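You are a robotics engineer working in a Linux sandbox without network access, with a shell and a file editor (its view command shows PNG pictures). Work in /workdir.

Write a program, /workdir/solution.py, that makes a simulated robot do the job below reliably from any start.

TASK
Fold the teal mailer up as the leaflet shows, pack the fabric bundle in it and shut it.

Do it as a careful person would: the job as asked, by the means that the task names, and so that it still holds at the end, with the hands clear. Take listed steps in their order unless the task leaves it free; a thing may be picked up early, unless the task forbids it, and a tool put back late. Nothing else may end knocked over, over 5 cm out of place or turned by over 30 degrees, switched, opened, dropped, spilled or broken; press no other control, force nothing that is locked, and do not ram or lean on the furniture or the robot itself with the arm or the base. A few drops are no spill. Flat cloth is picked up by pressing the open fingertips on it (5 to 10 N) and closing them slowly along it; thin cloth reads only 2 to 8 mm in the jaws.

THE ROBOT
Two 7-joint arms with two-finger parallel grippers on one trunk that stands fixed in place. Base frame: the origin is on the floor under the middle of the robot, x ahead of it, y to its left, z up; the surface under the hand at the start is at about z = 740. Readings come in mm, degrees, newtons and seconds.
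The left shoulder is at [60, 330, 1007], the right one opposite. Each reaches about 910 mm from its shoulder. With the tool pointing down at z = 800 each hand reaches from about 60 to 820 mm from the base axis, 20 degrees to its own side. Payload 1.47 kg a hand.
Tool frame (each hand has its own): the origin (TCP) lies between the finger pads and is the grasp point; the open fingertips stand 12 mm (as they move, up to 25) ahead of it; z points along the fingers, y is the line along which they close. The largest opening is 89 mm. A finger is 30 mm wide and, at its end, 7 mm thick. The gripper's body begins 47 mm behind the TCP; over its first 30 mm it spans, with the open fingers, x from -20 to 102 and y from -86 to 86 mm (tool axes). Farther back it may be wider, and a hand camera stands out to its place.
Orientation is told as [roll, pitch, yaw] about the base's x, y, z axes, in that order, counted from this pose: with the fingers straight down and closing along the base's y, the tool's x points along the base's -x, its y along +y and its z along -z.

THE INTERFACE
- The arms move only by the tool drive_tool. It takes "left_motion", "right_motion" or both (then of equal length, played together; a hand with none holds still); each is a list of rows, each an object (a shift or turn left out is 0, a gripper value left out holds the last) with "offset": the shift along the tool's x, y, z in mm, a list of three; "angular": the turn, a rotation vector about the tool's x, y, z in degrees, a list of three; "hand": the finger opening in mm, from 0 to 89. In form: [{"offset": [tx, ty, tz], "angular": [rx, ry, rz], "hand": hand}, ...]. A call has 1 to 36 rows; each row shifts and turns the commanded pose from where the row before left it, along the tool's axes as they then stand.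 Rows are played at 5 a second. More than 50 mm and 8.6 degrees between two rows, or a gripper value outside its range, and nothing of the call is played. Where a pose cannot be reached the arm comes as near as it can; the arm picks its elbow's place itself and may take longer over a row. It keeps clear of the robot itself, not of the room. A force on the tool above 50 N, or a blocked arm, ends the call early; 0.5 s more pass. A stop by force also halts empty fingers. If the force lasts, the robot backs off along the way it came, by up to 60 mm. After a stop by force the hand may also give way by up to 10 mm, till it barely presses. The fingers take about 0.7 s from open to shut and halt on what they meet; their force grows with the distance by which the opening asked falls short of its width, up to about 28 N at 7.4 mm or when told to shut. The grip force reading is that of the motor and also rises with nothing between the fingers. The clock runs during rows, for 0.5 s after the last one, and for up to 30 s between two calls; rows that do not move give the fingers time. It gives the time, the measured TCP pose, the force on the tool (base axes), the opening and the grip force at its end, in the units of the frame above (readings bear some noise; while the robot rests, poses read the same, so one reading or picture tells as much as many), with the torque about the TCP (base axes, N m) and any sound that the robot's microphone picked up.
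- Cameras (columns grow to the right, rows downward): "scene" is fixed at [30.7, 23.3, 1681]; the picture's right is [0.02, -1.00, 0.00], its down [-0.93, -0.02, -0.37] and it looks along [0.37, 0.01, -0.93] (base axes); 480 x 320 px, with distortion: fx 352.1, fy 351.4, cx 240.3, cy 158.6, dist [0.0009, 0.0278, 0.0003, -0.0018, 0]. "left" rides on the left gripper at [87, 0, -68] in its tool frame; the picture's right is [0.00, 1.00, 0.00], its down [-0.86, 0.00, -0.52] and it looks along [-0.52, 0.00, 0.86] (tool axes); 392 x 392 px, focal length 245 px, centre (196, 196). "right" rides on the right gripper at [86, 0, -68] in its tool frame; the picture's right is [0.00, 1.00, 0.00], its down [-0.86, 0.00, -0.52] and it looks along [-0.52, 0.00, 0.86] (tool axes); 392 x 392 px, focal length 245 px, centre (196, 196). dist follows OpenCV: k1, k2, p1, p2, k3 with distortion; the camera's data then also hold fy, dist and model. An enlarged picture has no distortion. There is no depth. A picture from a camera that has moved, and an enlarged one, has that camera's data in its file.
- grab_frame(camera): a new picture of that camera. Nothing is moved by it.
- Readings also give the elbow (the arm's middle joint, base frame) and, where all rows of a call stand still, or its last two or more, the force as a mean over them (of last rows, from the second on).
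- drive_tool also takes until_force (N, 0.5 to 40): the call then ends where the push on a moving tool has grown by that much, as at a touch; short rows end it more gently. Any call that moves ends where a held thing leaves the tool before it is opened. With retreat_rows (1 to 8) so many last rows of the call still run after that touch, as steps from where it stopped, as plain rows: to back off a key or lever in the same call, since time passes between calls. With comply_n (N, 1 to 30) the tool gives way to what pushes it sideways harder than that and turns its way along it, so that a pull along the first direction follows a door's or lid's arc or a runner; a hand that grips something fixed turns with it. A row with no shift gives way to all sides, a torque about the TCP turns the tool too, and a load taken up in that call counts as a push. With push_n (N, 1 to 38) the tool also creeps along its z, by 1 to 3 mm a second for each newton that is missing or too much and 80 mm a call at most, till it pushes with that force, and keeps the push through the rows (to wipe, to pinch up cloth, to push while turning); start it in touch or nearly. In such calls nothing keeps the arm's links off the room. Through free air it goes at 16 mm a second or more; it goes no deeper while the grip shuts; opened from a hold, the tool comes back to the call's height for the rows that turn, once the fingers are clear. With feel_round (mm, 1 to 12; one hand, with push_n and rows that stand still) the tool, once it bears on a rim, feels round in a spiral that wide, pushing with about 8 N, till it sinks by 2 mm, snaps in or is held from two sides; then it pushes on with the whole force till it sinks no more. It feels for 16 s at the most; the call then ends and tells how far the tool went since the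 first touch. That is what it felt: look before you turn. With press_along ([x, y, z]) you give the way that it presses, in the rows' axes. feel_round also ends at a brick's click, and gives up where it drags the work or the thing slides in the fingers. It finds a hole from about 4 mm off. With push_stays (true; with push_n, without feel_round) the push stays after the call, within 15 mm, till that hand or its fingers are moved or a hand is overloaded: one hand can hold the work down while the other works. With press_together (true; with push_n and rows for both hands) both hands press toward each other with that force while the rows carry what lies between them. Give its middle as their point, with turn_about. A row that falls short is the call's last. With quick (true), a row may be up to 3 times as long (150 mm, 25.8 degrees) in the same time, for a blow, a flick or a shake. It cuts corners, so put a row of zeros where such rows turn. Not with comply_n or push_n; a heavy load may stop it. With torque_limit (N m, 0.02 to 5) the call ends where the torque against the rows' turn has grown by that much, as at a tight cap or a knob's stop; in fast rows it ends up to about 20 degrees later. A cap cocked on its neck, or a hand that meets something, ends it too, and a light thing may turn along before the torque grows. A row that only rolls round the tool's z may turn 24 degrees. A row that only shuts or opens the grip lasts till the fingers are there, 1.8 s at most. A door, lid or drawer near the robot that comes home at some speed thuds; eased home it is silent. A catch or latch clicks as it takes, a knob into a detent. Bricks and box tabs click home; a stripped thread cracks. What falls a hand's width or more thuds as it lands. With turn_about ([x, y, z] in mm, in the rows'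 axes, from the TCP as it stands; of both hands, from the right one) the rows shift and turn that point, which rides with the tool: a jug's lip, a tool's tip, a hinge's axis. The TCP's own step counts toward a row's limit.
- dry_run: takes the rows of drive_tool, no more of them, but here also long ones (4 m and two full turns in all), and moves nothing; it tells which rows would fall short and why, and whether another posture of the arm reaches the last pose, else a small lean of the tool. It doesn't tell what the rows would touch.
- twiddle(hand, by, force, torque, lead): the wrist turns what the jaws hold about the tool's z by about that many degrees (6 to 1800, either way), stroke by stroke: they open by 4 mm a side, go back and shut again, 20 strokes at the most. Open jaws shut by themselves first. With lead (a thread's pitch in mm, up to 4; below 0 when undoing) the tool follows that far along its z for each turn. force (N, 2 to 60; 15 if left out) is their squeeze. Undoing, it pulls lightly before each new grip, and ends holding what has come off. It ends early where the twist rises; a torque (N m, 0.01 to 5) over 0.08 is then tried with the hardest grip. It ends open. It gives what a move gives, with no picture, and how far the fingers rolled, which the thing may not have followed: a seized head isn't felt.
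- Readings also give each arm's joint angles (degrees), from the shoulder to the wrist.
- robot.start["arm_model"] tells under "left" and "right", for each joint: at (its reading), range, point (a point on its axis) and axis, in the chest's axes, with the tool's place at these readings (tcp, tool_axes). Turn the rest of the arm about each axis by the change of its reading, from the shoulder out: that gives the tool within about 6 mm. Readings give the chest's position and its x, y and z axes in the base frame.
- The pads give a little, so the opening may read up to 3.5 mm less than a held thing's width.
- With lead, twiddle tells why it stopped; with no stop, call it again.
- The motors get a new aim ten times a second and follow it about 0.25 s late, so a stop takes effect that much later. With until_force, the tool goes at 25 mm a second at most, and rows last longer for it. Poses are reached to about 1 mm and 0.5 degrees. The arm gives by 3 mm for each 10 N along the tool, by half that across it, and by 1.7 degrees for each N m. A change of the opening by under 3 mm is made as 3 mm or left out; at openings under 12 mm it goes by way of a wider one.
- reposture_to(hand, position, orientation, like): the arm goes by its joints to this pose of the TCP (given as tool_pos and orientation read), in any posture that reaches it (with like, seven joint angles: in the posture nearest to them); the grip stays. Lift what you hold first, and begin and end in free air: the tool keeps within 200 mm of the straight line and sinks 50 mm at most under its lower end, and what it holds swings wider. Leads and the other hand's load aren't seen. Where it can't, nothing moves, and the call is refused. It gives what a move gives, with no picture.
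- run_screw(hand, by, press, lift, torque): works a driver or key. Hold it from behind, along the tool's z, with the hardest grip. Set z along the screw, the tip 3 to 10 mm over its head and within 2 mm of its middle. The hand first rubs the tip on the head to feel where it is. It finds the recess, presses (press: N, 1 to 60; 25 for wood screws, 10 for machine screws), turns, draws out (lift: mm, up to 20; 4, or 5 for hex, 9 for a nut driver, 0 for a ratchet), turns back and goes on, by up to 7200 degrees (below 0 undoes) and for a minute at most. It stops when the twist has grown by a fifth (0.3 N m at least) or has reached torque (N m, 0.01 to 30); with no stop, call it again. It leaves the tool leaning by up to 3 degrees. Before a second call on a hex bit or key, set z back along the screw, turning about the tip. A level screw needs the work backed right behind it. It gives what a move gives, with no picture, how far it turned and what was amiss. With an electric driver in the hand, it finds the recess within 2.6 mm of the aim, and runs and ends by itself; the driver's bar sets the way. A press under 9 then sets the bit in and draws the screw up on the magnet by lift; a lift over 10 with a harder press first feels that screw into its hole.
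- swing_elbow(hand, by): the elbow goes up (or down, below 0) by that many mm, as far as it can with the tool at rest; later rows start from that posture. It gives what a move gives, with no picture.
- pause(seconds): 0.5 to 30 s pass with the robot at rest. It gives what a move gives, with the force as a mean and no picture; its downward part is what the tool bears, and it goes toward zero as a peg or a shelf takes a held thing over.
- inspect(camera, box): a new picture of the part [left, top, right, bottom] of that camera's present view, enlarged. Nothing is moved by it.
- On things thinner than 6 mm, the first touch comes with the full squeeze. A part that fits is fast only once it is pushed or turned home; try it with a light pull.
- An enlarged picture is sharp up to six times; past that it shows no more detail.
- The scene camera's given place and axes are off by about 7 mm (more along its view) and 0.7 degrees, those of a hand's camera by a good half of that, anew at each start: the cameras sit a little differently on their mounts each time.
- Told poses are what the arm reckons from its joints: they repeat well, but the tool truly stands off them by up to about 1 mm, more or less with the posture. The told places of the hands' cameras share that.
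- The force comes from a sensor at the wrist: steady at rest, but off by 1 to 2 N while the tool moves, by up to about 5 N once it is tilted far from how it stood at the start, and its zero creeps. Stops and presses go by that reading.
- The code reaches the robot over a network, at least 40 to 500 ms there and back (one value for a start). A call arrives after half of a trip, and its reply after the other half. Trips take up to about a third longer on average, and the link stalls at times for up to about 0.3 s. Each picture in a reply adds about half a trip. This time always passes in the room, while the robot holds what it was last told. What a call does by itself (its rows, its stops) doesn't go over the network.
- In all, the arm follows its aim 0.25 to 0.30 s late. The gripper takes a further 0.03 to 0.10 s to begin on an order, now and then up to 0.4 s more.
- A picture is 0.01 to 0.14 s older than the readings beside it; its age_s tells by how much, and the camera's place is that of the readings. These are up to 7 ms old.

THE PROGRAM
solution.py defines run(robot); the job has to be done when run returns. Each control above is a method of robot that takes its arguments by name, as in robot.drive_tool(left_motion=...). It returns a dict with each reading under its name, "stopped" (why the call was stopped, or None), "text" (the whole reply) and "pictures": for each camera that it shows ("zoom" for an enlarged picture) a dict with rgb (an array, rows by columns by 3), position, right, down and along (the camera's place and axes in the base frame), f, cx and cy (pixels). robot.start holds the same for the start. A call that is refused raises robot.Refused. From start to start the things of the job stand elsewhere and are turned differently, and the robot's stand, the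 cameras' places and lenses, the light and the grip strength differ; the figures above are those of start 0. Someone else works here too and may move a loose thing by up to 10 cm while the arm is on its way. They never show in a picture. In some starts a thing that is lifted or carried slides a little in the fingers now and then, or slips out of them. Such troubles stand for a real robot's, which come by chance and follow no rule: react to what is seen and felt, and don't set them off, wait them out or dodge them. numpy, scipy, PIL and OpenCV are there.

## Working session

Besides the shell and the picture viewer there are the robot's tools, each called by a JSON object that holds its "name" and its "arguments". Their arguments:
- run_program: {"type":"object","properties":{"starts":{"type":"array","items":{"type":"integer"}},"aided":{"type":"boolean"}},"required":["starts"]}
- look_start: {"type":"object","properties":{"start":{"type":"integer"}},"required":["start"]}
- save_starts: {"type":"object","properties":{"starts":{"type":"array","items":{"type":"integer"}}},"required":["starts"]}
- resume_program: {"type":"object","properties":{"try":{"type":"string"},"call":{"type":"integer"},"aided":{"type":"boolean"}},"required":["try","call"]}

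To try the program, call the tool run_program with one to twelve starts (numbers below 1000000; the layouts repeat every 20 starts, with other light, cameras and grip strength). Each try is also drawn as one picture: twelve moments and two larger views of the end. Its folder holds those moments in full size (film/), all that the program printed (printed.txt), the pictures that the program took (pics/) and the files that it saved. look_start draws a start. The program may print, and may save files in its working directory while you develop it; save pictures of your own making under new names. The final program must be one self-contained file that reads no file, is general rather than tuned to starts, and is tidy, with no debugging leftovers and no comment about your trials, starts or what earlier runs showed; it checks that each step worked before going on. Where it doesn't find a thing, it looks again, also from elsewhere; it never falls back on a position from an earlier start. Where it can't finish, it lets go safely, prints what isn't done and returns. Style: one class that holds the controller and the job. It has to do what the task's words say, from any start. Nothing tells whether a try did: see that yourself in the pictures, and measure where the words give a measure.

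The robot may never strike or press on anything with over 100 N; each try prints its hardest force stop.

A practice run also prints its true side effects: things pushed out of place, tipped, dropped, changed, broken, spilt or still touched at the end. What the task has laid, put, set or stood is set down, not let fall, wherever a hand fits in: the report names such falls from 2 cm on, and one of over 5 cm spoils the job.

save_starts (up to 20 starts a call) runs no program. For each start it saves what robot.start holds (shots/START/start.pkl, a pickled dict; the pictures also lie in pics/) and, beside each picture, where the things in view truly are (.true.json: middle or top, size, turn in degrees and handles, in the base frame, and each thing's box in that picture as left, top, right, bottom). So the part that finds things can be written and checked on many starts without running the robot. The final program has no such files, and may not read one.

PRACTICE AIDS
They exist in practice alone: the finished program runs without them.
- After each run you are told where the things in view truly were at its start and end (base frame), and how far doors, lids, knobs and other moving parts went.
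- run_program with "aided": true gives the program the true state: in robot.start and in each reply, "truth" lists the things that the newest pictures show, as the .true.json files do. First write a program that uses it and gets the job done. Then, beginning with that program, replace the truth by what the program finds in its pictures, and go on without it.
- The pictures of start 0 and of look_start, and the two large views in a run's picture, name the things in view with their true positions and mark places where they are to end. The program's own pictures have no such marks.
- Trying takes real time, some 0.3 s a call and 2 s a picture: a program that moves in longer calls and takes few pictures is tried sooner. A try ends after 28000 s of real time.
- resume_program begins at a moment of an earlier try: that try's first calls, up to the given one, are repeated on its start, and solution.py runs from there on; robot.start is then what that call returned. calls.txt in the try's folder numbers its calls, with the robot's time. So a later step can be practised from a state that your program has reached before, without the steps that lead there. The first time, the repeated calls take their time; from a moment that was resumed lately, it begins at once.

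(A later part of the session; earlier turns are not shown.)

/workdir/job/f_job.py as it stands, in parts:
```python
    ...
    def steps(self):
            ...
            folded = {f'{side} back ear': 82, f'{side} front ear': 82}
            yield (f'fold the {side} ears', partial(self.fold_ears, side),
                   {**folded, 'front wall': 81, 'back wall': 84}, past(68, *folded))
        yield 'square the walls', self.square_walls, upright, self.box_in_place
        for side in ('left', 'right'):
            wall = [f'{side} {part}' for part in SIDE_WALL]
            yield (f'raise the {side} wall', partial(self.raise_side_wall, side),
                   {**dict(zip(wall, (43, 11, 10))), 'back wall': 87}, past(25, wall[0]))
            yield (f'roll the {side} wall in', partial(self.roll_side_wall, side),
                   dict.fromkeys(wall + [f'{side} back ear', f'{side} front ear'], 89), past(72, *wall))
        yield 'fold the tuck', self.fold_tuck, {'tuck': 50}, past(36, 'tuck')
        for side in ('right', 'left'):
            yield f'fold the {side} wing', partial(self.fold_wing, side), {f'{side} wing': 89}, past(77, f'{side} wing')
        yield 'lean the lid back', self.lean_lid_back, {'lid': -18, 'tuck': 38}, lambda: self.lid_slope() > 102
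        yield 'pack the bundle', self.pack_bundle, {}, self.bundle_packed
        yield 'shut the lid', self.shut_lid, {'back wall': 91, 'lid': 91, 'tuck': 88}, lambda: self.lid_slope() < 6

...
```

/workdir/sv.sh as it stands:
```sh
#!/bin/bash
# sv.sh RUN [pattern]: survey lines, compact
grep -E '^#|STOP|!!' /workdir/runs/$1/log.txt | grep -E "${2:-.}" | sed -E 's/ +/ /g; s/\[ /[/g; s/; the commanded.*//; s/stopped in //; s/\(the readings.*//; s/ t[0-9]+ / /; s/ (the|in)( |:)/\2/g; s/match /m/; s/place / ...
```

```bash
cd /workdir && f() { sed -E 's/ +/ /g; s/\[ /[/g; s/; the commanded.*//; s/stopped in //; s/\(the readings.*//; s/shut_lid//' | cut -c1-120; }; for s in 20 31 23 27 24; do echo == $s; awk '/^#.*pack the bundle/{p=1;next} p&&/^#/{exit} p' runs/061_start$s/log.txt | grep -v -E 'look_|let_go' | head -13 | f; done
```

```text
== 20
 290 fly H[17.3 125.9 247.4]F[0.3 -0.5 -0.5]g89 O[-42.9 -211.7 278.4]F[-0.1 -0.5 -0.3]g89
 292 fly H[90. -0.3 185.3]F[0.5 -0.5 -0.8]g36 O[103.5 -189.2 51.8]F[-0.2 -0.7 -0.5]g89
 293  H[5.1 -0.3 131.5]F[-1.4 0.4 4.5]g28 O[103.3 -189.2 52.3]F[-0.2 -0.6 -0.3]g89
 294  H[5.1 -0.4 131.4]F[-1.5 0.5 4.3]g28 O[69.3 -0.2 23.7]F[0.1 -0.2 -0.4]g89
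 295  H[-13.8 -1.1 106.2]F[-3.9 0.7 7.1]g30 O[69.7 -0.5 23.7]F[0.6 -0.4 -0.6]g89
 296  H[-18.1 -0.9 90.3]F[-3. 0.6 4.7]g34 O[70.6 -0.7 24. ]F[2.9 -0.6 -0.4]g89
 297  H[-20.3 -1. 82.1]F[-2.5 0.3 4. ]g36 O[70.6 -0.7 24. ]F[2.8 -0.4 -0.4]g89
 298  H[-21.9 -1. 70.4]F[-5.7 0.4 6.8]g42 O[70.8 -0.8 24.1]F[3.2 -0.4 -0.2]g89
 299  H[-20.3 -0.7 60. ]F[-4.9 0. 4.9]g51 O[70.9 -0.8 24.1]F[3.2 -0.4 -0.4]g89
 300  H[-45.3 -1.4 49.7]F[1.5 0.5 5.4]g89 O[69.7 -0.5 23. ]F[-0.2 -0.6 -0.7]g89
 301 nudge H[-44.4 -1.3 46.4]F[2. 1.2 6.7]g90 O[69.7 -0.5 23. ]F[-0.2 -0.6 -0.7]g89
 302 nudge H[-42.7 -1.7 45.2]F[3.4 1.3 8.8]g90 O[69.7 -0.5 23. ]F[-0.2 -0.7 -0.7]g89
 303 nudge H[-41.4 -1.7 44. ]F[3.4 2.7 12.2]g90 O[69.6 -0.5 23. ]F[-0.2 -0.7 -0.8]g89
== 31
 273 fly H[15.9 125.7 247.9]F[0. 0.2 -0.5]g89 O[-42.4 -206.7 278.7]F[0.2 0.2 -0.1]g89
 275 fly H[92.7 -0.7 185.8]F[0.1 0.1 -0.5]g36 O[103.7 -190. 52.4]F[-0.1 0.1 0. ]g89
 276  H[4.8 -0.9 131.9]F[-1.7 0.8 5.1]g28 O[102.8 -189.9 52.3]F[-0.2 0.2 0. ]g89
 277  H[4.5 -1. 131.8]F[-2.2 0.8 5. ]g28 O[69.5 0. 22.9]F[2.5 0.5 -0.8]g89
 278  H[-15.4 -1. 104.1]F[-4.2 0.3 5.2]g28 O[69.6 -0.2 23.2]F[1.8 -0.4 0.3]g89
 279  H[-20. -1.1 90.3]F[-4.7 0.6 3.5]g32 O[70.4 -0.2 23.2]F[2.9 -0.2 0. ]g89
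 280  H[-22.2 -1. 80.6]F[-4.7 0.7 3.1]g36 O[70.7 -0.2 23.4]F[3.1 -0.2 0.3]g89
 281  H[-21.7 -1.2 67.1]F[-5.7 -0.1 2.4]g42 O[71. -0.1 23.9]F[4.3 0.1 0.2]g89
 282  H[-20.8 -1.2 58. ]F[-5.5 -0.4 1.7]g50 O[71.1 -0.1 23.9]F[4.4 0.1 0. ]g89
 283  H[-45.5 -1.8 50.2]F[0.9 1.2 5.3]g89 O[69. -0. 22.9]F[0. 0.1 -0.1]g89
 284 nudge H[-44.2 -1.6 47.5]F[2.1 1.7 7.6]g89 O[69. -0. 22.9]F[0.1 0.2 -0.2]g89
 285 nudge H[-42. -1.8 46.2]F[4. 2.9 10.4]g90 O[69. -0. 22.9]F[0.1 0.1 -0.2]g89
 286 nudge H[-41.5 -1.8 45.6]F[4.8 3.3 12.2]g90 O[69. -0. 22.9]F[0. 0. -0.2]g89
== 23
 283 fly H[16.2 124.2 247.4]F[0.3 0.6 -0.5]g89 O[-39.9 -211. 277.8]F[-0.6 0.7 0.4]g89
 285 fly H[87.5 0.3 186.6]F[0.3 0.3 -0.5]g36 O[102.5 -190.5 52.5]F[-0.5 0.5 0. ]g89
 286  H[6.6 -1.1 134.4]F[-1.3 1.2 8. ]g30 O[102.5 -190.4 52.8]F[-0.6 0.5 0. ]g89
 287  H[5.7 -2.9 137.5]F[-4.5 1.3 13.5]g30 O[75.9 -1.1 22.9]F[8.9 0.4 -2. ]g89
 288  H[-17.9 -4.2 112.6]F[-14.3 2.9 18.6]g34 O[78.2 -2.4 20.9]F[15.1 1.7 -8.5]g89
 289  H[-23.3 -5.7 98. ]F[-21.9 1.3 20.8]g40 O[80.7 -4.5 19. ]F[19.6 1. -13.2]g89
 290  H[-25.3 -7.3 89.6]F[-28.6 2.8 25.9]g45 O[82.8 -5.9 20.4]F[21.8 -1.4 -11.2]g89
 291  H[-16.1 -2.6 70.6]F[-9.9 -0.9 4.1]g74 O[76.3 -1.1 23.5]F[9.4 0.7 -1.9]g89
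 292  H[-14.8 -2.6 56.8]F[-17.2 -0.6 2.5]g73 O[81.3 -1.7 25.8]F[15.7 1.2 -0.4]g89
 293  H[-46.4 -0.6 48.4]F[-0.3 -0.1 4.1]g89 O[70. -0.1 22.3]F[-0.4 0.9 0.4]g89
 294 nudge H[-44.7 -1.1 46.6]F[1. 2. 7.6]g89 O[69.9 -0.1 22.3]F[-0.7 0.7 0.3]g89
 295 nudge H[-43.4 -1.3 45. ]F[2. 3.7 11.1]g88 O[70. -0.1 22.3]F[-0.5 0.9 0.2]g89
 296 nudge H[-42.7 -1.6 44.5]F[2.5 4.1 12.2]g88 O[70. -0.1 22.4]F[-0.7 0.7 0.2]g89
== 27
 290 fly H[18.3 125.2 247.4]F[1. -0.4 0.1]g89 O[-47.4 -208.6 277.9]F[-0.2 -0.3 -0.1]g89
 292 fly H[87.2 0.2 187.7]F[-0.3 -0.7 -0.7]g36 O[103. -189.3 52.1]F[-1.1 -0.7 -0.5]g89
 293  H[6.3 -1.1 132.9]F[-0.1 0.4 7.1]g30 O[102.7 -189.2 52.5]F[-1.1 -0.8 -0.6]g89
 294  H[5.1 -3. 136.7]F[-4.1 0.4 14.3]g30 O[75.1 -1.6 23.9]F[9.3 -1.5 -2.2]g89
 295  H[-10.4 -1.3 109.1]F[2.3 2.4 12.3]g40 O[68.4 0.2 22.6]F[-1.1 -0.7 -0.8]g89
 296  H[-15.4 -1.9 96.1]F[0.3 3. 13.3]g43 O[68.4 0.2 22.7]F[-1.2 -0.8 -0.7]g89
 297  H[-19.6 -2.1 82. ]F[-1.9 -0. 7.2]g37 O[69.8 -0.1 22.5]F[1.3 -0.6 -1.9]g89
 298  H[-21.3 -2.8 69. ]F[-3.2 -0.4 7.2]g42 O[69.4 -0.3 22.9]F[1.1 -1.4 -0.6]g89
 299  H[-21.7 -2.1 60.5]F[-3.5 -0.6 6.3]g50 O[69.4 0.2 22.9]F[2.1 -0.9 -0.8]g89
 300  H[-45.7 -1. 49.3]F[1.7 1.1 6.8]g89 O[68.8 -0.4 22.6]F[-1.2 -0.7 -0.4]g89
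 301 nudge H[-45.4 -1.2 48.8]F[-2.1 3.9 15.2]g89 O[68.7 -0.3 22.7]F[-1.3 -0.8 -0.5]g89
 302  H[-46.4 -0.7 75.1]F[1.5 -0.1 0.3]g89 O[102.2 -0.2 42.6]F[-1.1 -0.8 -0.7]g89
 303 fly H[19.6 124.9 246.9]F[1. -0.4 -0.1]g88 O[99.9 -125.5 247.6]F[0. -0.2 -0.3]g89
== 24
 287 fly H[19.6 124.6 247.1]F[0.1 -0.2 -0.6]g89 O[-40.9 -210.9 277.7]F[0.2 0.2 -0.2]g89
 289 fly H[88.5 0. 187.6]F[0.2 -0.3 -0.2]g36 O[103.1 -189.3 52.5]F[0.3 -0. 0.6]g89
 290  H[5.3 0.4 128.7]F[0.4 -0.2 -0.6]g28 O[102.8 -189.4 52.4]F[0. 0. 0.1]g89
 291  H[5.6 0.5 128.7]F[0.4 -0.3 -0.3]g28 O[68.1 0.5 22.4]F[0.1 -0.2 0.2]g89
 292  H[-10.5 -1.2 111.7]F[2. 4.2 14.1]g33 O[68.4 0.5 22.6]F[0.2 -0.1 0.2]g89
 293  H[-10.2 -1.5 107. ]F[4.2 10.3 28.6]g40 O[68.4 0.6 22.6]F[0.3 -0.1 0.1]g89
 294  H[-8.1 -2.9 104. ]F[8.2 11.8 36.3]g42 O[68.4 0.7 22.6]F[0.3 -0.2 0.2]g89
 295  H[-19.2 -4.3 81. ]F[-1.1 3. 21.7]g44 O[68.4 0.3 22.7]F[0.2 -0.2 0.1]g89
 296  H[-20.4 -4. 68.3]F[-1.1 -0.1 15.1]g50 O[68.4 0.2 22.6]F[0.1 -0.1 0.1]g89
 STOP row 10 (left hand): the force on the tool passed its limit at 54 N 
 297  H[-37.8 -6.3 81.7]F[-0.2 1. 7.9]g89 O[68.8 0. 22.8]F[0.2 -0.3 0.1]g89
 300 fly H[21. 126.8 241.2]F[0.1 -0.1 -0.4]g89 O[99.1 -125. 246.9]F[0. -0.1 0.4]g89
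 304 fly H[20.3 125.1 297.5]F[0.1 -0.4 -0.4]g89 O[101. -125.2 298.1]F[-0.1 -0.1 0.3]g89
```

```bash
cd /workdir
f() { sed -E 's/ +/ /g; s/\[ /[/g; s/; the commanded.*//; s/stopped in //; s/\(the readings.*//; s/roll_side//; s/ O.*//' | cut -c1-120; }; for s in 23 28 20 31 25; do echo == $s; ./sv.sh 061_start$s 'raise the left' | cut -c1-150; awk '/^#.*raise the left/{p=1;next} p&&/^#/{exit} p' runs/061_start$s/log.txt | grep -E 'roll_side|!!|nudge' | f | tail -8 | head -6; done; grep -h -o -E 'roll the (left|right) wall in: place|(L|R)WT=[0-9]+' runs/061_start*/log.txt | head -0; for s in 20 23 24 27 28 29 31; do grep -E '^#.*roll the right' runs/061_start$s/log.txt | grep -o -E 'err \[[^]]*\]|(L|R)WT=[0-9]+' | tr '\n' ' '; echo; done
```

```text
== 23
#12 call 166 raise left wall: [365.9 0.1 -0.2] err [-0.1 -0.2 -0.2] m0.90 FW=83 LOW=42(-3) LWT=7(+8) LIW=20(-4) RFE=79
 172 nudge H[-21.4 210.3 46.8]F[0.1 -0.3 0.1]g54
 174  H[-9.7 100.3 18.6]F[-0.3 -1.4 -5.8]g9
 175  H[-8.1 100.1 13.7]F[-5. 5.4 16.4]g9
 176  H[-11.1 98.7 59.8]F[0.1 -0.4 -0.3]g0
 !! heard: click, click
 177  H[-10.8 97.3 50.3]F[-6.8 2.5 17.7]g0
== 28
#12 call 172 raise left wall: [364.6 -0.4 0.3] err [-0.2 1.8 0. ] m0.89 FW=83 LOW=42(-3) LWT=6(+6) LIW=16(-3)
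 178 nudge H[-21. 210.4 46.3]F[-0.5 -0.3 -0.1]g54
 180  H[-10.3 101.8 17.5]F[1.3 1.1 -5.6]g10
 181  H[-9. 101.5 14.5]F[-6. 8.6 20.9]g10
 182  H[-12.5 98.7 59.6]F[-0. -0.1 -0.2]g0
 !! heard: click, click
 183  H[-12.5 98. 49.5]F[-5.9 3.7 17.8]g0
== 20
#12 call 175 raise left wall: [366.3 -0.2 -0.1] err [1.3 0.8 -0.1] m0.86 FW=82 LFE=78 LOW=42(-3) LWT=11 LIW=9(+3) RFE=81(-3) RBE=82(-3)
 181 nudge H[-21.6 210.2 47.1]F[0.3 -0.4 -0.4]g54
 183  H[-10.4 101. 19.1]F[0.4 -0.2 -2.8]g9
 184  H[-9.2 100.6 16.9]F[-9.7 9. 25.2]g10
 185  H[-12.1 98.4 59.6]F[0.1 -0.3 0. ]g0
 !! heard: click, click
 186  H[-11.1 97.8 49.8]F[-5.8 2.3 19.3]g0
== 31
#11 call 159 raise left wall: [367. -2.3 0.2] err [1.3 -0.6 -0. ] m0.91 FW=86 LOW=43 LWT=12 LIW=8
 165 nudge H[-21.5 208.5 47.3]F[0.1 0.4 -0.5]g54
 167  H[-10.3 100.6 17.4]F[-0.3 1.8 -3.7]g9
 !! heard: click, click
 168  H[-8.3 100.5 12.4]F[-5.1 7.1 14.7]g10
 169  H[-12.2 98.5 59. ]F[-0.1 0.2 -0.2]g0
 170  H[-12.5 97.3 50.2]F[-7.4 3.8 19.5]g0
== 25
#12 call 170 raise left wall: [366.5 0.8 -0.4] err [0.8 -0.1 -0.1] m0.91 FW=82 LFE=77 LOW=43(-3) LWT=6(+5) LIW=12
 179  H[-8.5 100.4 10.6]F[-2.6 3.8 10. ]g9
 180  H[-12.8 98.8 59.9]F[0.1 -0.3 -0.1]g0
 181  H[-12.3 94.9 50.7]F[-7.3 -1.6 17.9]g0
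 182 nudge H[-12.4 94. 50.1]F[-8.2 -2.2 21.6]g0
 183 nudge H[-12. 92.3 49.4]F[-10.5 -3.9 27. ]g0
 184 nudge H[-12. 90. 48.5]F[-12.3 -5. 32.4]g0
err [ 1.4  0.2 -0.3] LWT=83 RWT=89 
err [ 0.5 -0.2  0. ] LWT=80 RWT=87 
err [-1.1  0.9 -0.1] LWT=87 RWT=92 
err [ 1.9 -0.4  0.1] LWT=87 RWT=89 
err [ 0.2  1.7 -0. ] LWT=82 RWT=90 
err [ 0.1  0.5 -0.2] LWT=86 RWT=86 
err [ 1.2 -0.8 -0.1] LWT=89 RWT=88 
```

```bash
cd /workdir && wc -l job/*.py && cat job/a_shapes.py
```

```text
  252 job/a_shapes.py
  213 job/b_motion.py
   98 job/c_eyes.py
  119 job/d_survey.py
  484 job/e_steps.py
   64 job/f_job.py
    2 job/z_run.py
 1232 total
"""Folds the teal mailer up, packs the fabric bundle in it and shuts it.

Lengths are in mm, angles in degrees, forces in N; poses are 4 x 4 matrices. The mailer's frame has its origin on
the table under the middle of the floor panel, with u toward the lid, v to the left and z up. Every fold is written
for a working left hand and a helping right hand; the other side of the mailer uses the mirror image.
"""
import re
from collections import namedtuple
from functools import partial

import cv2
import numpy as np
from scipy.optimize import least_squares
from scipy.spatial.transform import Rotation

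TABLE = 740.0
HALF_CARD = 1.5
WIDE = 89
BUNDLE_LENGTH, BUNDLE_WIDTH, BUNDLE_HEIGHT = 104, 52, 29
MOUNT_SPREAD = [1.5, 1.5, 4, 0.15, 0.15, 0.15, 0.5, 0.5]
SIGN = {'left': 1, 'right': -1}
SHOULDER = np.array([60, 330, 1007])
U, V, Z = np.eye(3)
MIRROR = np.diag([1.0, -1.0, 1.0, 1.0])
SIDE_WALL = 'outer wall', 'wall top', 'inner wall'
POINTING_DOWN = np.diag([-1.0, 1.0, -1.0, 1.0])

Step = namedtuple('Step', 'pose grip rows', defaults=(None, None, 1))
Flap = namedtuple('Flap', 'hinge out inward length')
Panel = namedtuple('Panel', 'parent hinge out outline')
Edges = namedtuple('Edges', 'panel point along out cut')
View = namedtuple('View', 'camera eye focal centre rgb')
REST = Step()


def cos(degrees):
    return np.cos(np.radians(degrees))


def sin(degrees):
    return np.sin(np.radians(degrees))


def wrapped(degrees, least=-180):
    return (degrees - least) % 360 + least


def unit(vectors):
    return vectors / np.linalg.norm(vectors, axis=-1, keepdims=True)


def dot(a, b):
    return (a * b).sum(-1)


def shift(u=0.0, v=0.0, z=0.0):
    pose = np.eye(4)
    pose[:3, 3] = u, v, z
    return pose


def turn(axis, degrees, about=(0, 0, 0)):
    pose = np.eye(4)
    pose[:3, :3] = cv2.Rodrigues(np.radians(degrees) * np.asarray(axis, float))[0]
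    pose[:3, 3] = about - pose[:3, :3] @ about
    return pose


def carried(pose, points):
    return np.asarray(points, float) @ pose[:3, :3].T + pose[:3, 3]


def frame_at(x, y, yaw=0.0):
    return shift(x, y, TABLE) @ turn(Z, yaw)


def tool(yaw, lean=0.0, toward=0.0):
    """The tool pointing down, turned by yaw, its top leaning toward a compass direction of the frame."""
    return turn((-sin(toward), cos(toward), 0), lean) @ turn(Z, yaw) @ POINTING_DOWN


def tip_reach(grip):
    """How far the fingertips stand ahead of the TCP; the fingers swing on parallel links."""
    return np.sqrt(55.0 ** 2 - (grip / 2 - 9) ** 2) - 29.9


def tip_at(point, attitude, grip, x=0.0, y=0.0, rows=1):
    """The step that brings the place (x, y) of the fingertips' plane to a point."""
    return Step(shift(*point) @ attitude @ shift(-x, -y, -tip_reach(grip)), grip, rows)


def moved(step, u=0.0, v=0.0, z=0.0, rows=1):
    return Step(shift(u, v, z) @ step.pose, step.grip, rows)


def mirrored(step):
    return step._replace(pose=MIRROR @ step.pose @ MIRROR)


def finger_points(grip, fingers=(-1, 1), height=45):
    """Points on the pads and the slanted backs of the fingers, in the tool's frame."""
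    x, side, back, up = np.meshgrid((-15, -7, 0, 7, 15), fingers, (0, 1), np.arange(0, height, 1.5))
    return np.stack([x, side * (grip / 2 + back * (6 + 0.42 * up)), tip_reach(grip) - up], -1).reshape(-1, 3)


def flap_axes(flap, angle):
    """The way along a flap that is folded by angle, and the normal of its outer face."""
    return cos(angle) * flap.out + sin(angle) * flap.inward, sin(angle) * flap.out - cos(angle) * flap.inward


def flap_point(flap, angle, radius, off=HALF_CARD):
    along, outer = flap_axes(flap, angle)
    return flap.hinge + radius * along + off * outer


def laid_on(flap, angle, radius, attitude, grip, x=0.0, y=0.0, fingers=(-1, 1), height=45):
    """The step that lays the fingers against a flap's outer face, with the tips at radius from its hinge."""
    along, outer = flap_axes(flap, angle)
    points = carried(attitude, finger_points(grip, fingers, height) - (x, y, tip_reach(grip)))
    deepest = (points[points @ along + radius <= flap.length] @ outer).min()
    return tip_at(flap_point(flap, angle, radius, HALF_CARD - deepest), attitude, grip, x, y)


def blank_panels():
    """The mailer's panels as they lie flat, parents before their children."""
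    def across(half):
        return half + [(u, -v) for u, v in reversed(half)]

    def along(half):
        return half + [(-u, v) for u, v in reversed(half)]

    notch = [(-101 + 11 * cos(a), 11 * sin(a)) for a in (15, 50, 90)]
    panels = {
        'floor': Panel(None, (54, 0), -U, across([(-54, 103.2), (54, 103.2)])),
        'front wall': Panel('floor', (-54, 0), -U, across(notch + [(-101, 99.8), (-54, 99.8)])),
        'back wall': Panel('floor', (54, 0), U, across([(54, 99.8), (101, 99.8)])),
        'lid': Panel('back wall', (101, 0), U, across([(101, 92), (205.7, 92)])),
        'tuck': Panel('lid', (205.7, 0), U, across([(205.7, 87.6), (229, 87.6), (242, 82.5), (247.5, 69)])),
    }
    ear = [(58, 99.8), (100, 99.8), (98.3, 124.5), (82.7, 151), (60.5, 151)]
    wing = [(105.5, 92), (115, 108), (129, 119.5), (150, 130.3), (187.3, 130.3), (201, 92)]
    inner_wall = along([(51, 157), (48.7, 203.5)])
    for side, sign in SIGN.items():
        for name, parent, hinge, outline in (
                ('front ear', 'front wall', 99.8, [(-u, v) for u, v in ear]),
                ('back ear', 'back wall', 99.8, ear),
                ('wing', 'lid', 92, wing),
                ('outer wall', 'floor', 103.2, along([(55.2, 103.2), (55.2, 150.2)])),
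                ('wall top', f'{side} outer wall', 150.2, along([(51.3, 150.2), (51.3, 157)])),
                ('inner wall', f'{side} wall top', 157, inner_wall)):
            panels[f'{side} {name}'] = Panel(parent, (0, sign * hinge), sign * V, [(u, sign * v) for u, v in outline])
    return panels


PANELS = blank_panels()
MAP_SIZE = 520


def panel_map():
    """Which panel lies at each square millimetre of the flat blank; -1 stands for none."""
    labels = np.full((MAP_SIZE, MAP_SIZE), -1, np.int32)
    for index, panel in enumerate(PANELS.values()):
        cv2.fillPoly(labels, [np.round(np.array(panel.outline) + MAP_SIZE // 2).astype(np.int32)], index)
    return labels


PANEL_MAP = panel_map()


def panel_at(points):
    cells = np.clip(np.round(points[..., :2]) + MAP_SIZE // 2, 0, MAP_SIZE - 1).astype(int)
    return PANEL_MAP[cells[..., 1], cells[..., 0]]


def blank_edges(spacing=4.0):
    """Points along the cut edges and the creases of all panels."""
    rows = []
    for index, panel in enumerate(PANELS.values()):
        corners = np.array([(u, v, HALF_CARD) for u, v in panel.outline])
        sense = np.sign(cv2.contourArea(corners[:, :2].astype(np.float32), oriented=True))
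        for start, end in zip(corners, np.roll(corners, -1, 0)):
            count = int(np.linalg.norm(end - start) / spacing)
            along = unit(end - start)
            out = sense * np.cross(along, Z)
            for point in np.linspace(start, end, 2 * count + 1)[1::2]:
                rows.append((index, point, along, out, panel_at(point + 1.2 * out) < 0))
    return Edges(*map(np.array, zip(*rows)))


EDGES = blank_edges()


def panel_poses(frame, angles):
    """Where each panel of the flat blank goes when the creases are folded by these angles."""
    poses = {}
    for name, panel in PANELS.items():
        axis = (panel.out[1], -panel.out[0], 0)
        poses[name] = poses.get(panel.parent, frame) @ turn(axis, angles[name], (*panel.hinge, HALF_CARD))
    return np.array(list(poses.values()))


def first_hit(poses, eye, points):
    """How far toward each point, as a share of the way, the ray from the eye first meets a panel."""
    nearest = np.full(len(points), np.inf)
    for index, back in enumerate(np.linalg.inv(poses)):
        start = carried(back, eye)
        rays = carried(back, points) - start
        share = (HALF_CARD - start[2]) / (rays[:, 2] + 1e-9)
        meets = (share > 0) & (panel_at(start + share[:, None] * rays) == index)
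        nearest[meets] = np.minimum(nearest, share)[meets]
    return nearest


def visible_edges(poses, eye):
    """The edges at which the teal face ends as seen from the eye: panel, point on the blank, way along, way out."""
    turns, places = poses[EDGES.panel, :3, :3], poses[EDGES.panel, :3, 3]
    point, along, out = (np.einsum('nij,nj->ni', turns, part) for part in (EDGES.point, EDGES.along, EDGES.out))
    point, normal = point + places, turns[:, :, 2]
    distance = np.linalg.norm(eye - point, axis=1)
    to_eye = unit(eye - point)
    aside = unit(np.cross(along, to_eye))
    aside *= np.where(dot(aside, out) < 0, -1, 1)[:, None]
    near_face = normal * np.sign(dot(normal, to_eye))[:, None]
    in_shadow = point[:, 2:] < TABLE + 2 * HALF_CARD
    point += HALF_CARD * np.where(EDGES.cut[:, None], near_face, aside * np.where(in_shadow, 0.4, 1))
    hidden = first_hit(poses, eye, point) < 1 - 0.3 / distance
    hidden |= first_hit(poses, eye, point - 3 * aside) < 1 - 9 / distance
    outline = np.isinf(first_hit(poses, eye, point + 3 * aside)) & np.isinf(first_hit(poses, eye, point + 6 * aside))
    shows_flutes = EDGES.cut & (dot(out, to_eye) > 0.5)
    broad = (np.abs(dot(normal, to_eye)) > 0.12) | ~EDGES.cut
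    keep = ~hidden & broad & (outline | shows_flutes)
    flat = np.einsum('nji,nj->ni', turns, point - places)
    return EDGES.panel[keep], flat[keep], point[keep], along[keep], aside[keep]


def colours_at(view, eye, points):
    """The colours that a picture shows at these points; NaN outside it."""
    seen = carried(np.linalg.inv(eye), points)
    pixels = (seen[..., :2] / np.maximum(seen[..., 2:], 1.0) * view.focal + view.centre - 0.5).astype(np.float32)
    grid = pixels.reshape(-1, pixels.shape[-2], 2)
    colours = cv2.remap(view.rgb, grid, None, cv2.INTER_LINEAR, borderValue=(np.nan,) * 3)
    return colours.reshape(*points.shape)


def tealness(rgb):
    return (rgb[..., 1] - rgb[..., 0]) / (rgb[..., 1] + rgb[..., 0] + 12)


def pinkness(rgb):
    return (rgb[..., 0] + rgb[..., 2] - 2 * rgb[..., 1]) / (rgb[..., 0] + rgb[..., 2] + 2 * rgb[..., 1] + 24)
```

```bash
cd /workdir && cat job/b_motion.py
```

```text
class MailerJob:
    """The two-arm controller, its eyes and the steps of the job. A step that goes wrong raises RuntimeError."""

    def __init__(self, robot):
        self.robot = robot
        self.reading = dict(robot.start)
        self.aim = {hand: self.measured(hand) for hand in SIGN}
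        self.mounts = {camera: np.zeros(len(MOUNT_SPREAD)) for camera in ('left', 'right', 'scene')}
        self.place = None
        self.angles = dict.fromkeys(PANELS, 0.0)
        self.views = []
        self.table_edge = None
        self.clicks = 0
        self.holder = None
        self.hand, self.helper, self.flip, self.frame = 'left', 'right', np.eye(4), frame_at(0, 0)

    # Moving the hands

    def work_with(self, hand, frame=None):
        """Chooses the working hand and the frame, by default the mailer's, that the next steps are given in."""
        self.hand, self.helper = hand, 'right' if hand == 'left' else 'left'
        self.flip = np.eye(4) if hand == 'left' else MIRROR
        self.frame = (frame_at(*self.place) if frame is None else frame) @ self.flip

    def measured(self, hand):
        pose = shift(*self.reading[f'{hand}_tool_pos'])
        pose[:3, :3] = Rotation.from_euler('xyz', self.reading[f'{hand}_orientation'], degrees=True).as_matrix()
        return pose @ POINTING_DOWN

    def in_base(self, pose):
        return self.frame @ pose @ self.flip

    def in_frame(self, pose):
        return np.linalg.inv(self.frame) @ pose @ self.flip

    def aimed(self, hand):
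        return Step(self.in_frame(self.aim[hand]))

    def opening(self, hand):
        return self.reading[f'{hand}_opening']

    def force(self, hand):
        return np.array(self.reading[f'{hand}_force']) @ self.frame[:3, :3]

    def fingertip(self, hand, x=0.0, y=0.0):
        return carried(self.in_frame(self.measured(hand)), (x, y, tip_reach(self.opening(hand))))

    def note(self, reply):
        self.reading.update(reply)
        self.clicks += sum(line.count('click') for line in reply['text'].splitlines() if line.startswith('heard'))
        return reply

    def settle(self):
        """Takes the poses that the hands have as the commanded ones."""
        self.aim = {hand: self.measured(hand) for hand in SIGN}

    @staticmethod
    def between(start, goal, rows):
        """The poses, one for each row, that lead from start to goal."""
        way = goal[:3, 3] - start[:3, 3]
        spin = Rotation.from_matrix(start[:3, :3].T @ goal[:3, :3]).as_rotvec(degrees=True)
        rows = max(rows, int(np.ceil(max(np.linalg.norm(way) / 45, np.linalg.norm(spin) / 8.3))))
        return [shift(*way * row / rows) @ start @ turn(spin, row / rows) for row in range(1, rows + 1)]

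    def plan(self, hand, way):
        rows = [(self.aim[hand], None)]
        for step in way:
            goal = rows[-1][0] if step.pose is None else self.in_base(step.pose)
            rows += [(pose, step.grip) for pose in self.between(rows[-1][0], goal, step.rows)]
        return rows[1:]

    def motion(self, hand, plan):
        rows = []
        for pose, grip in plan:
            change = np.linalg.inv(self.aim[hand]) @ pose
            self.aim[hand] = pose
            rows.append({'offset': change[:3, 3].tolist(),
                         'angular': Rotation.from_matrix(change[:3, :3]).as_rotvec(degrees=True).tolist()})
            if grip is not None:
                rows[-1]['hand'] = float(grip)
        return rows

    def move(self, way=(), other=(), until_force=None, carrying=False, touching=False):
        """Plays the working hand's way and the helper's together; tells whether until_force ended it."""
        plans = {hand: self.plan(hand, steps) for hand, steps in ((self.hand, way), (self.helper, other)) if steps}
        options = {'until_force': until_force} if until_force else {}
        resumed = 0
        while plans and all(plans.values()):
            length = max(map(len, plans.values()))
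            plans = {hand: plan + plan[-1:] * (length - len(plan)) for hand, plan in plans.items()}
            motions = {f'{hand}_motion': self.motion(hand, plan[:36]) for hand, plan in plans.items()}
            reply = self.note(self.robot.drive_tool(**motions, **options))
            if 'out of reach' in reply['text']:
                self.settle()
                raise RuntimeError('a pose is out of reach')
            if not reply['stopped']:
                plans = {hand: plan[36:] for hand, plan in plans.items()}
                continue
            wanted = {hand: plans.get(hand, [(self.aim[hand], None)] * length) for hand in SIGN}
            self.settle()
            slid_out = 'held thing' in reply['stopped'] and not carrying
            on_holder = f'({self.helper} hand)' in reply['stopped'] and not other
            jolted = 'passed its limit' in reply['stopped'] and (touching or on_holder)
            if (slid_out or jolted) and resumed < 5:
                # Card that slides out of the jaws and the brief jolt of a touch are part of folding, so carry on.
                resumed += 1
                found = re.search(r'row (\d+)', reply['stopped'])
                row = min(int(found.group(1)) - 1, length - 1) if found else 0
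                plans = {hand: [(pose, plan[row][1]) for pose in self.between(self.aim[hand], plan[row][0], 3)]
                         + plan[row + 1:] for hand, plan in wanted.items()}
            elif until_force and 'held thing' not in reply['stopped']:
                return True
            else:
                raise RuntimeError(reply['stopped'])
        return False

    def nudge(self, hand, by):
        steps = [moved(self.aimed(hand), *by, rows=2), REST]
        self.move(*((steps, ()) if hand == self.hand else ((), steps)), touching=True)

    def push(self, hand, way, force, stiffness):
        """Steps along way until the hand pushes with that force."""
        for _ in range(6):
            missing = force + self.force(hand) @ way
            if abs(missing) < max(1.0, 0.15 * force):
                return
            self.nudge(hand, way * np.clip(missing / stiffness, -4, 4))
        if -self.force(hand) @ way < force / 2:
            raise RuntimeError('the fingers meet nothing to push on')

    def deeper(self, force):
        """The shift that adds this much to the helper's press; the arm gives way forward as well as up."""
        inward = unit((SHOULDER * (1, SIGN[self.helper], 1) - self.aim[self.helper][:3, 3]) * (1, 1, 0))
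        return (0.45 * inward @ self.frame[:3, :3] - Z) * force / 2.5

    def hold_down(self, holder, force):
        """The helper pins the mailer to the table; holder is its step with the fingertips at the table's height."""
        self.holder = holder
        self.move(other=[moved(holder, z=11, rows=3), moved(holder, z=6, rows=3),
                         moved(holder, *(3 * Z + self.deeper(0.8 * force)), rows=7), REST], touching=True)
        self.even_out(force)

    def even_out(self, force):
        """Makes the helper press straight down, so that the mailer has no pull to the side."""
        for _ in range(4):
            felt = self.force(self.helper)
            sideways = felt * (1, 1, 0)
            if abs(felt[2] - force) < 0.12 * force and np.linalg.norm(sideways) < 0.15 * force:
                return
            self.nudge(self.helper, self.deeper(np.clip(force - felt[2], -10, 10)) + sideways / 3)
        if self.force(self.helper)[2] < force / 2:
            raise RuntimeError('the mailer is not held down')

    def holder_off(self, u=0, z=25):
        grip = min(WIDE, self.holder.grip + 8)
        return [moved(self.holder, z=3, rows=3)._replace(grip=grip), Step(moved(self.holder, u, 0, z).pose, None, 2)]

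    def helper_aside(self):
        self.move(other=[moved(self.aimed(self.helper), v=-280 - self.aimed(self.helper).pose[1, 3])])

    def own_yaw(self, hand, pose):
        """A hand's yaw counted as for the left hand; at 325 the wrist meets its stop."""
        return wrapped(SIGN[hand] * np.degrees(np.arctan2(-pose[0, 1], pose[1, 1])), -35)

    def reposture(self, hand, position, own_yaw):
        """Turns a hand by the arm's joints, which also brings the elbow back to its usual place."""
        for further in (0, 20, 40, 60, 80):
            try:
                self.note(self.robot.reposture_to(
                    hand=hand, position=(position + further * np.array([1, SIGN[hand] / 2, 0])).tolist(),
                    orientation=[0, 0, float(wrapped(SIGN[hand] * own_yaw))],
                    like=[18, -10, 0, 130, 0, 60, float(own_yaw) - 162]))
            except self.robot.Refused:
                continue
            self.settle()
            return
        raise RuntimeError(f'the {hand} hand finds no way to turn')

    def fly(self, step=None, other=None, height=250):
        """Takes free hands over everything on the table and down to these steps."""
        goals = {hand: goal for hand, goal in ((self.hand, step), (self.helper, other)) if goal}
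        yaws = {hand: self.own_yaw(hand, self.in_base(goal.pose)) for hand, goal in goals.items()}
        turning = {hand: shift(330, SIGN[hand] * 210, TABLE + 290) for hand in goals
                   if abs(yaws[hand] - self.own_yaw(hand, self.aim[hand])) > 100}
        ways = {hand: [self.lifted(self.aimed(hand), height)] for hand in goals}
        if turning:
            for hand, spot in turning.items():
                ways[hand].append(Step(self.in_frame(spot @ tool(SIGN[hand] * self.own_yaw(hand, self.aim[hand])))))
            self.move(ways.get(self.hand, ()), ways.get(self.helper, ()))
            for hand, spot in turning.items():
                self.reposture(hand, spot[:3, 3], yaws[hand])
            ways = {hand: [] for hand in goals}
        for hand, goal in goals.items():
            ways[hand] += [self.lifted(goal, height), self.lifted(goal, min(height, goal.pose[2, 3] + 20)), goal]
        self.move(ways.get(self.hand, ()), ways.get(self.helper, ()))
        self.settle()

    @staticmethod
    def lifted(step, height):
        return moved(step, z=max(0.0, height - step.pose[2, 3]))

    def let_go(self):
        """Opens the jaws a little and draws both hands back along their fingers, the working hand first."""
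        self.settle()
        for hand in (self.hand, self.helper):
            pose = self.aimed(hand).pose
            steps = [Step(None, min(WIDE, self.opening(hand) + 14), 2), Step(pose @ shift(z=-80), None, 6)]
            try:
                if pose[2, 3] < 230:
                    self.move(*((steps, ()) if hand == self.hand else ((), steps)))
            except RuntimeError as trouble:
                print(f'The {hand} hand did not come free: {trouble}')
```

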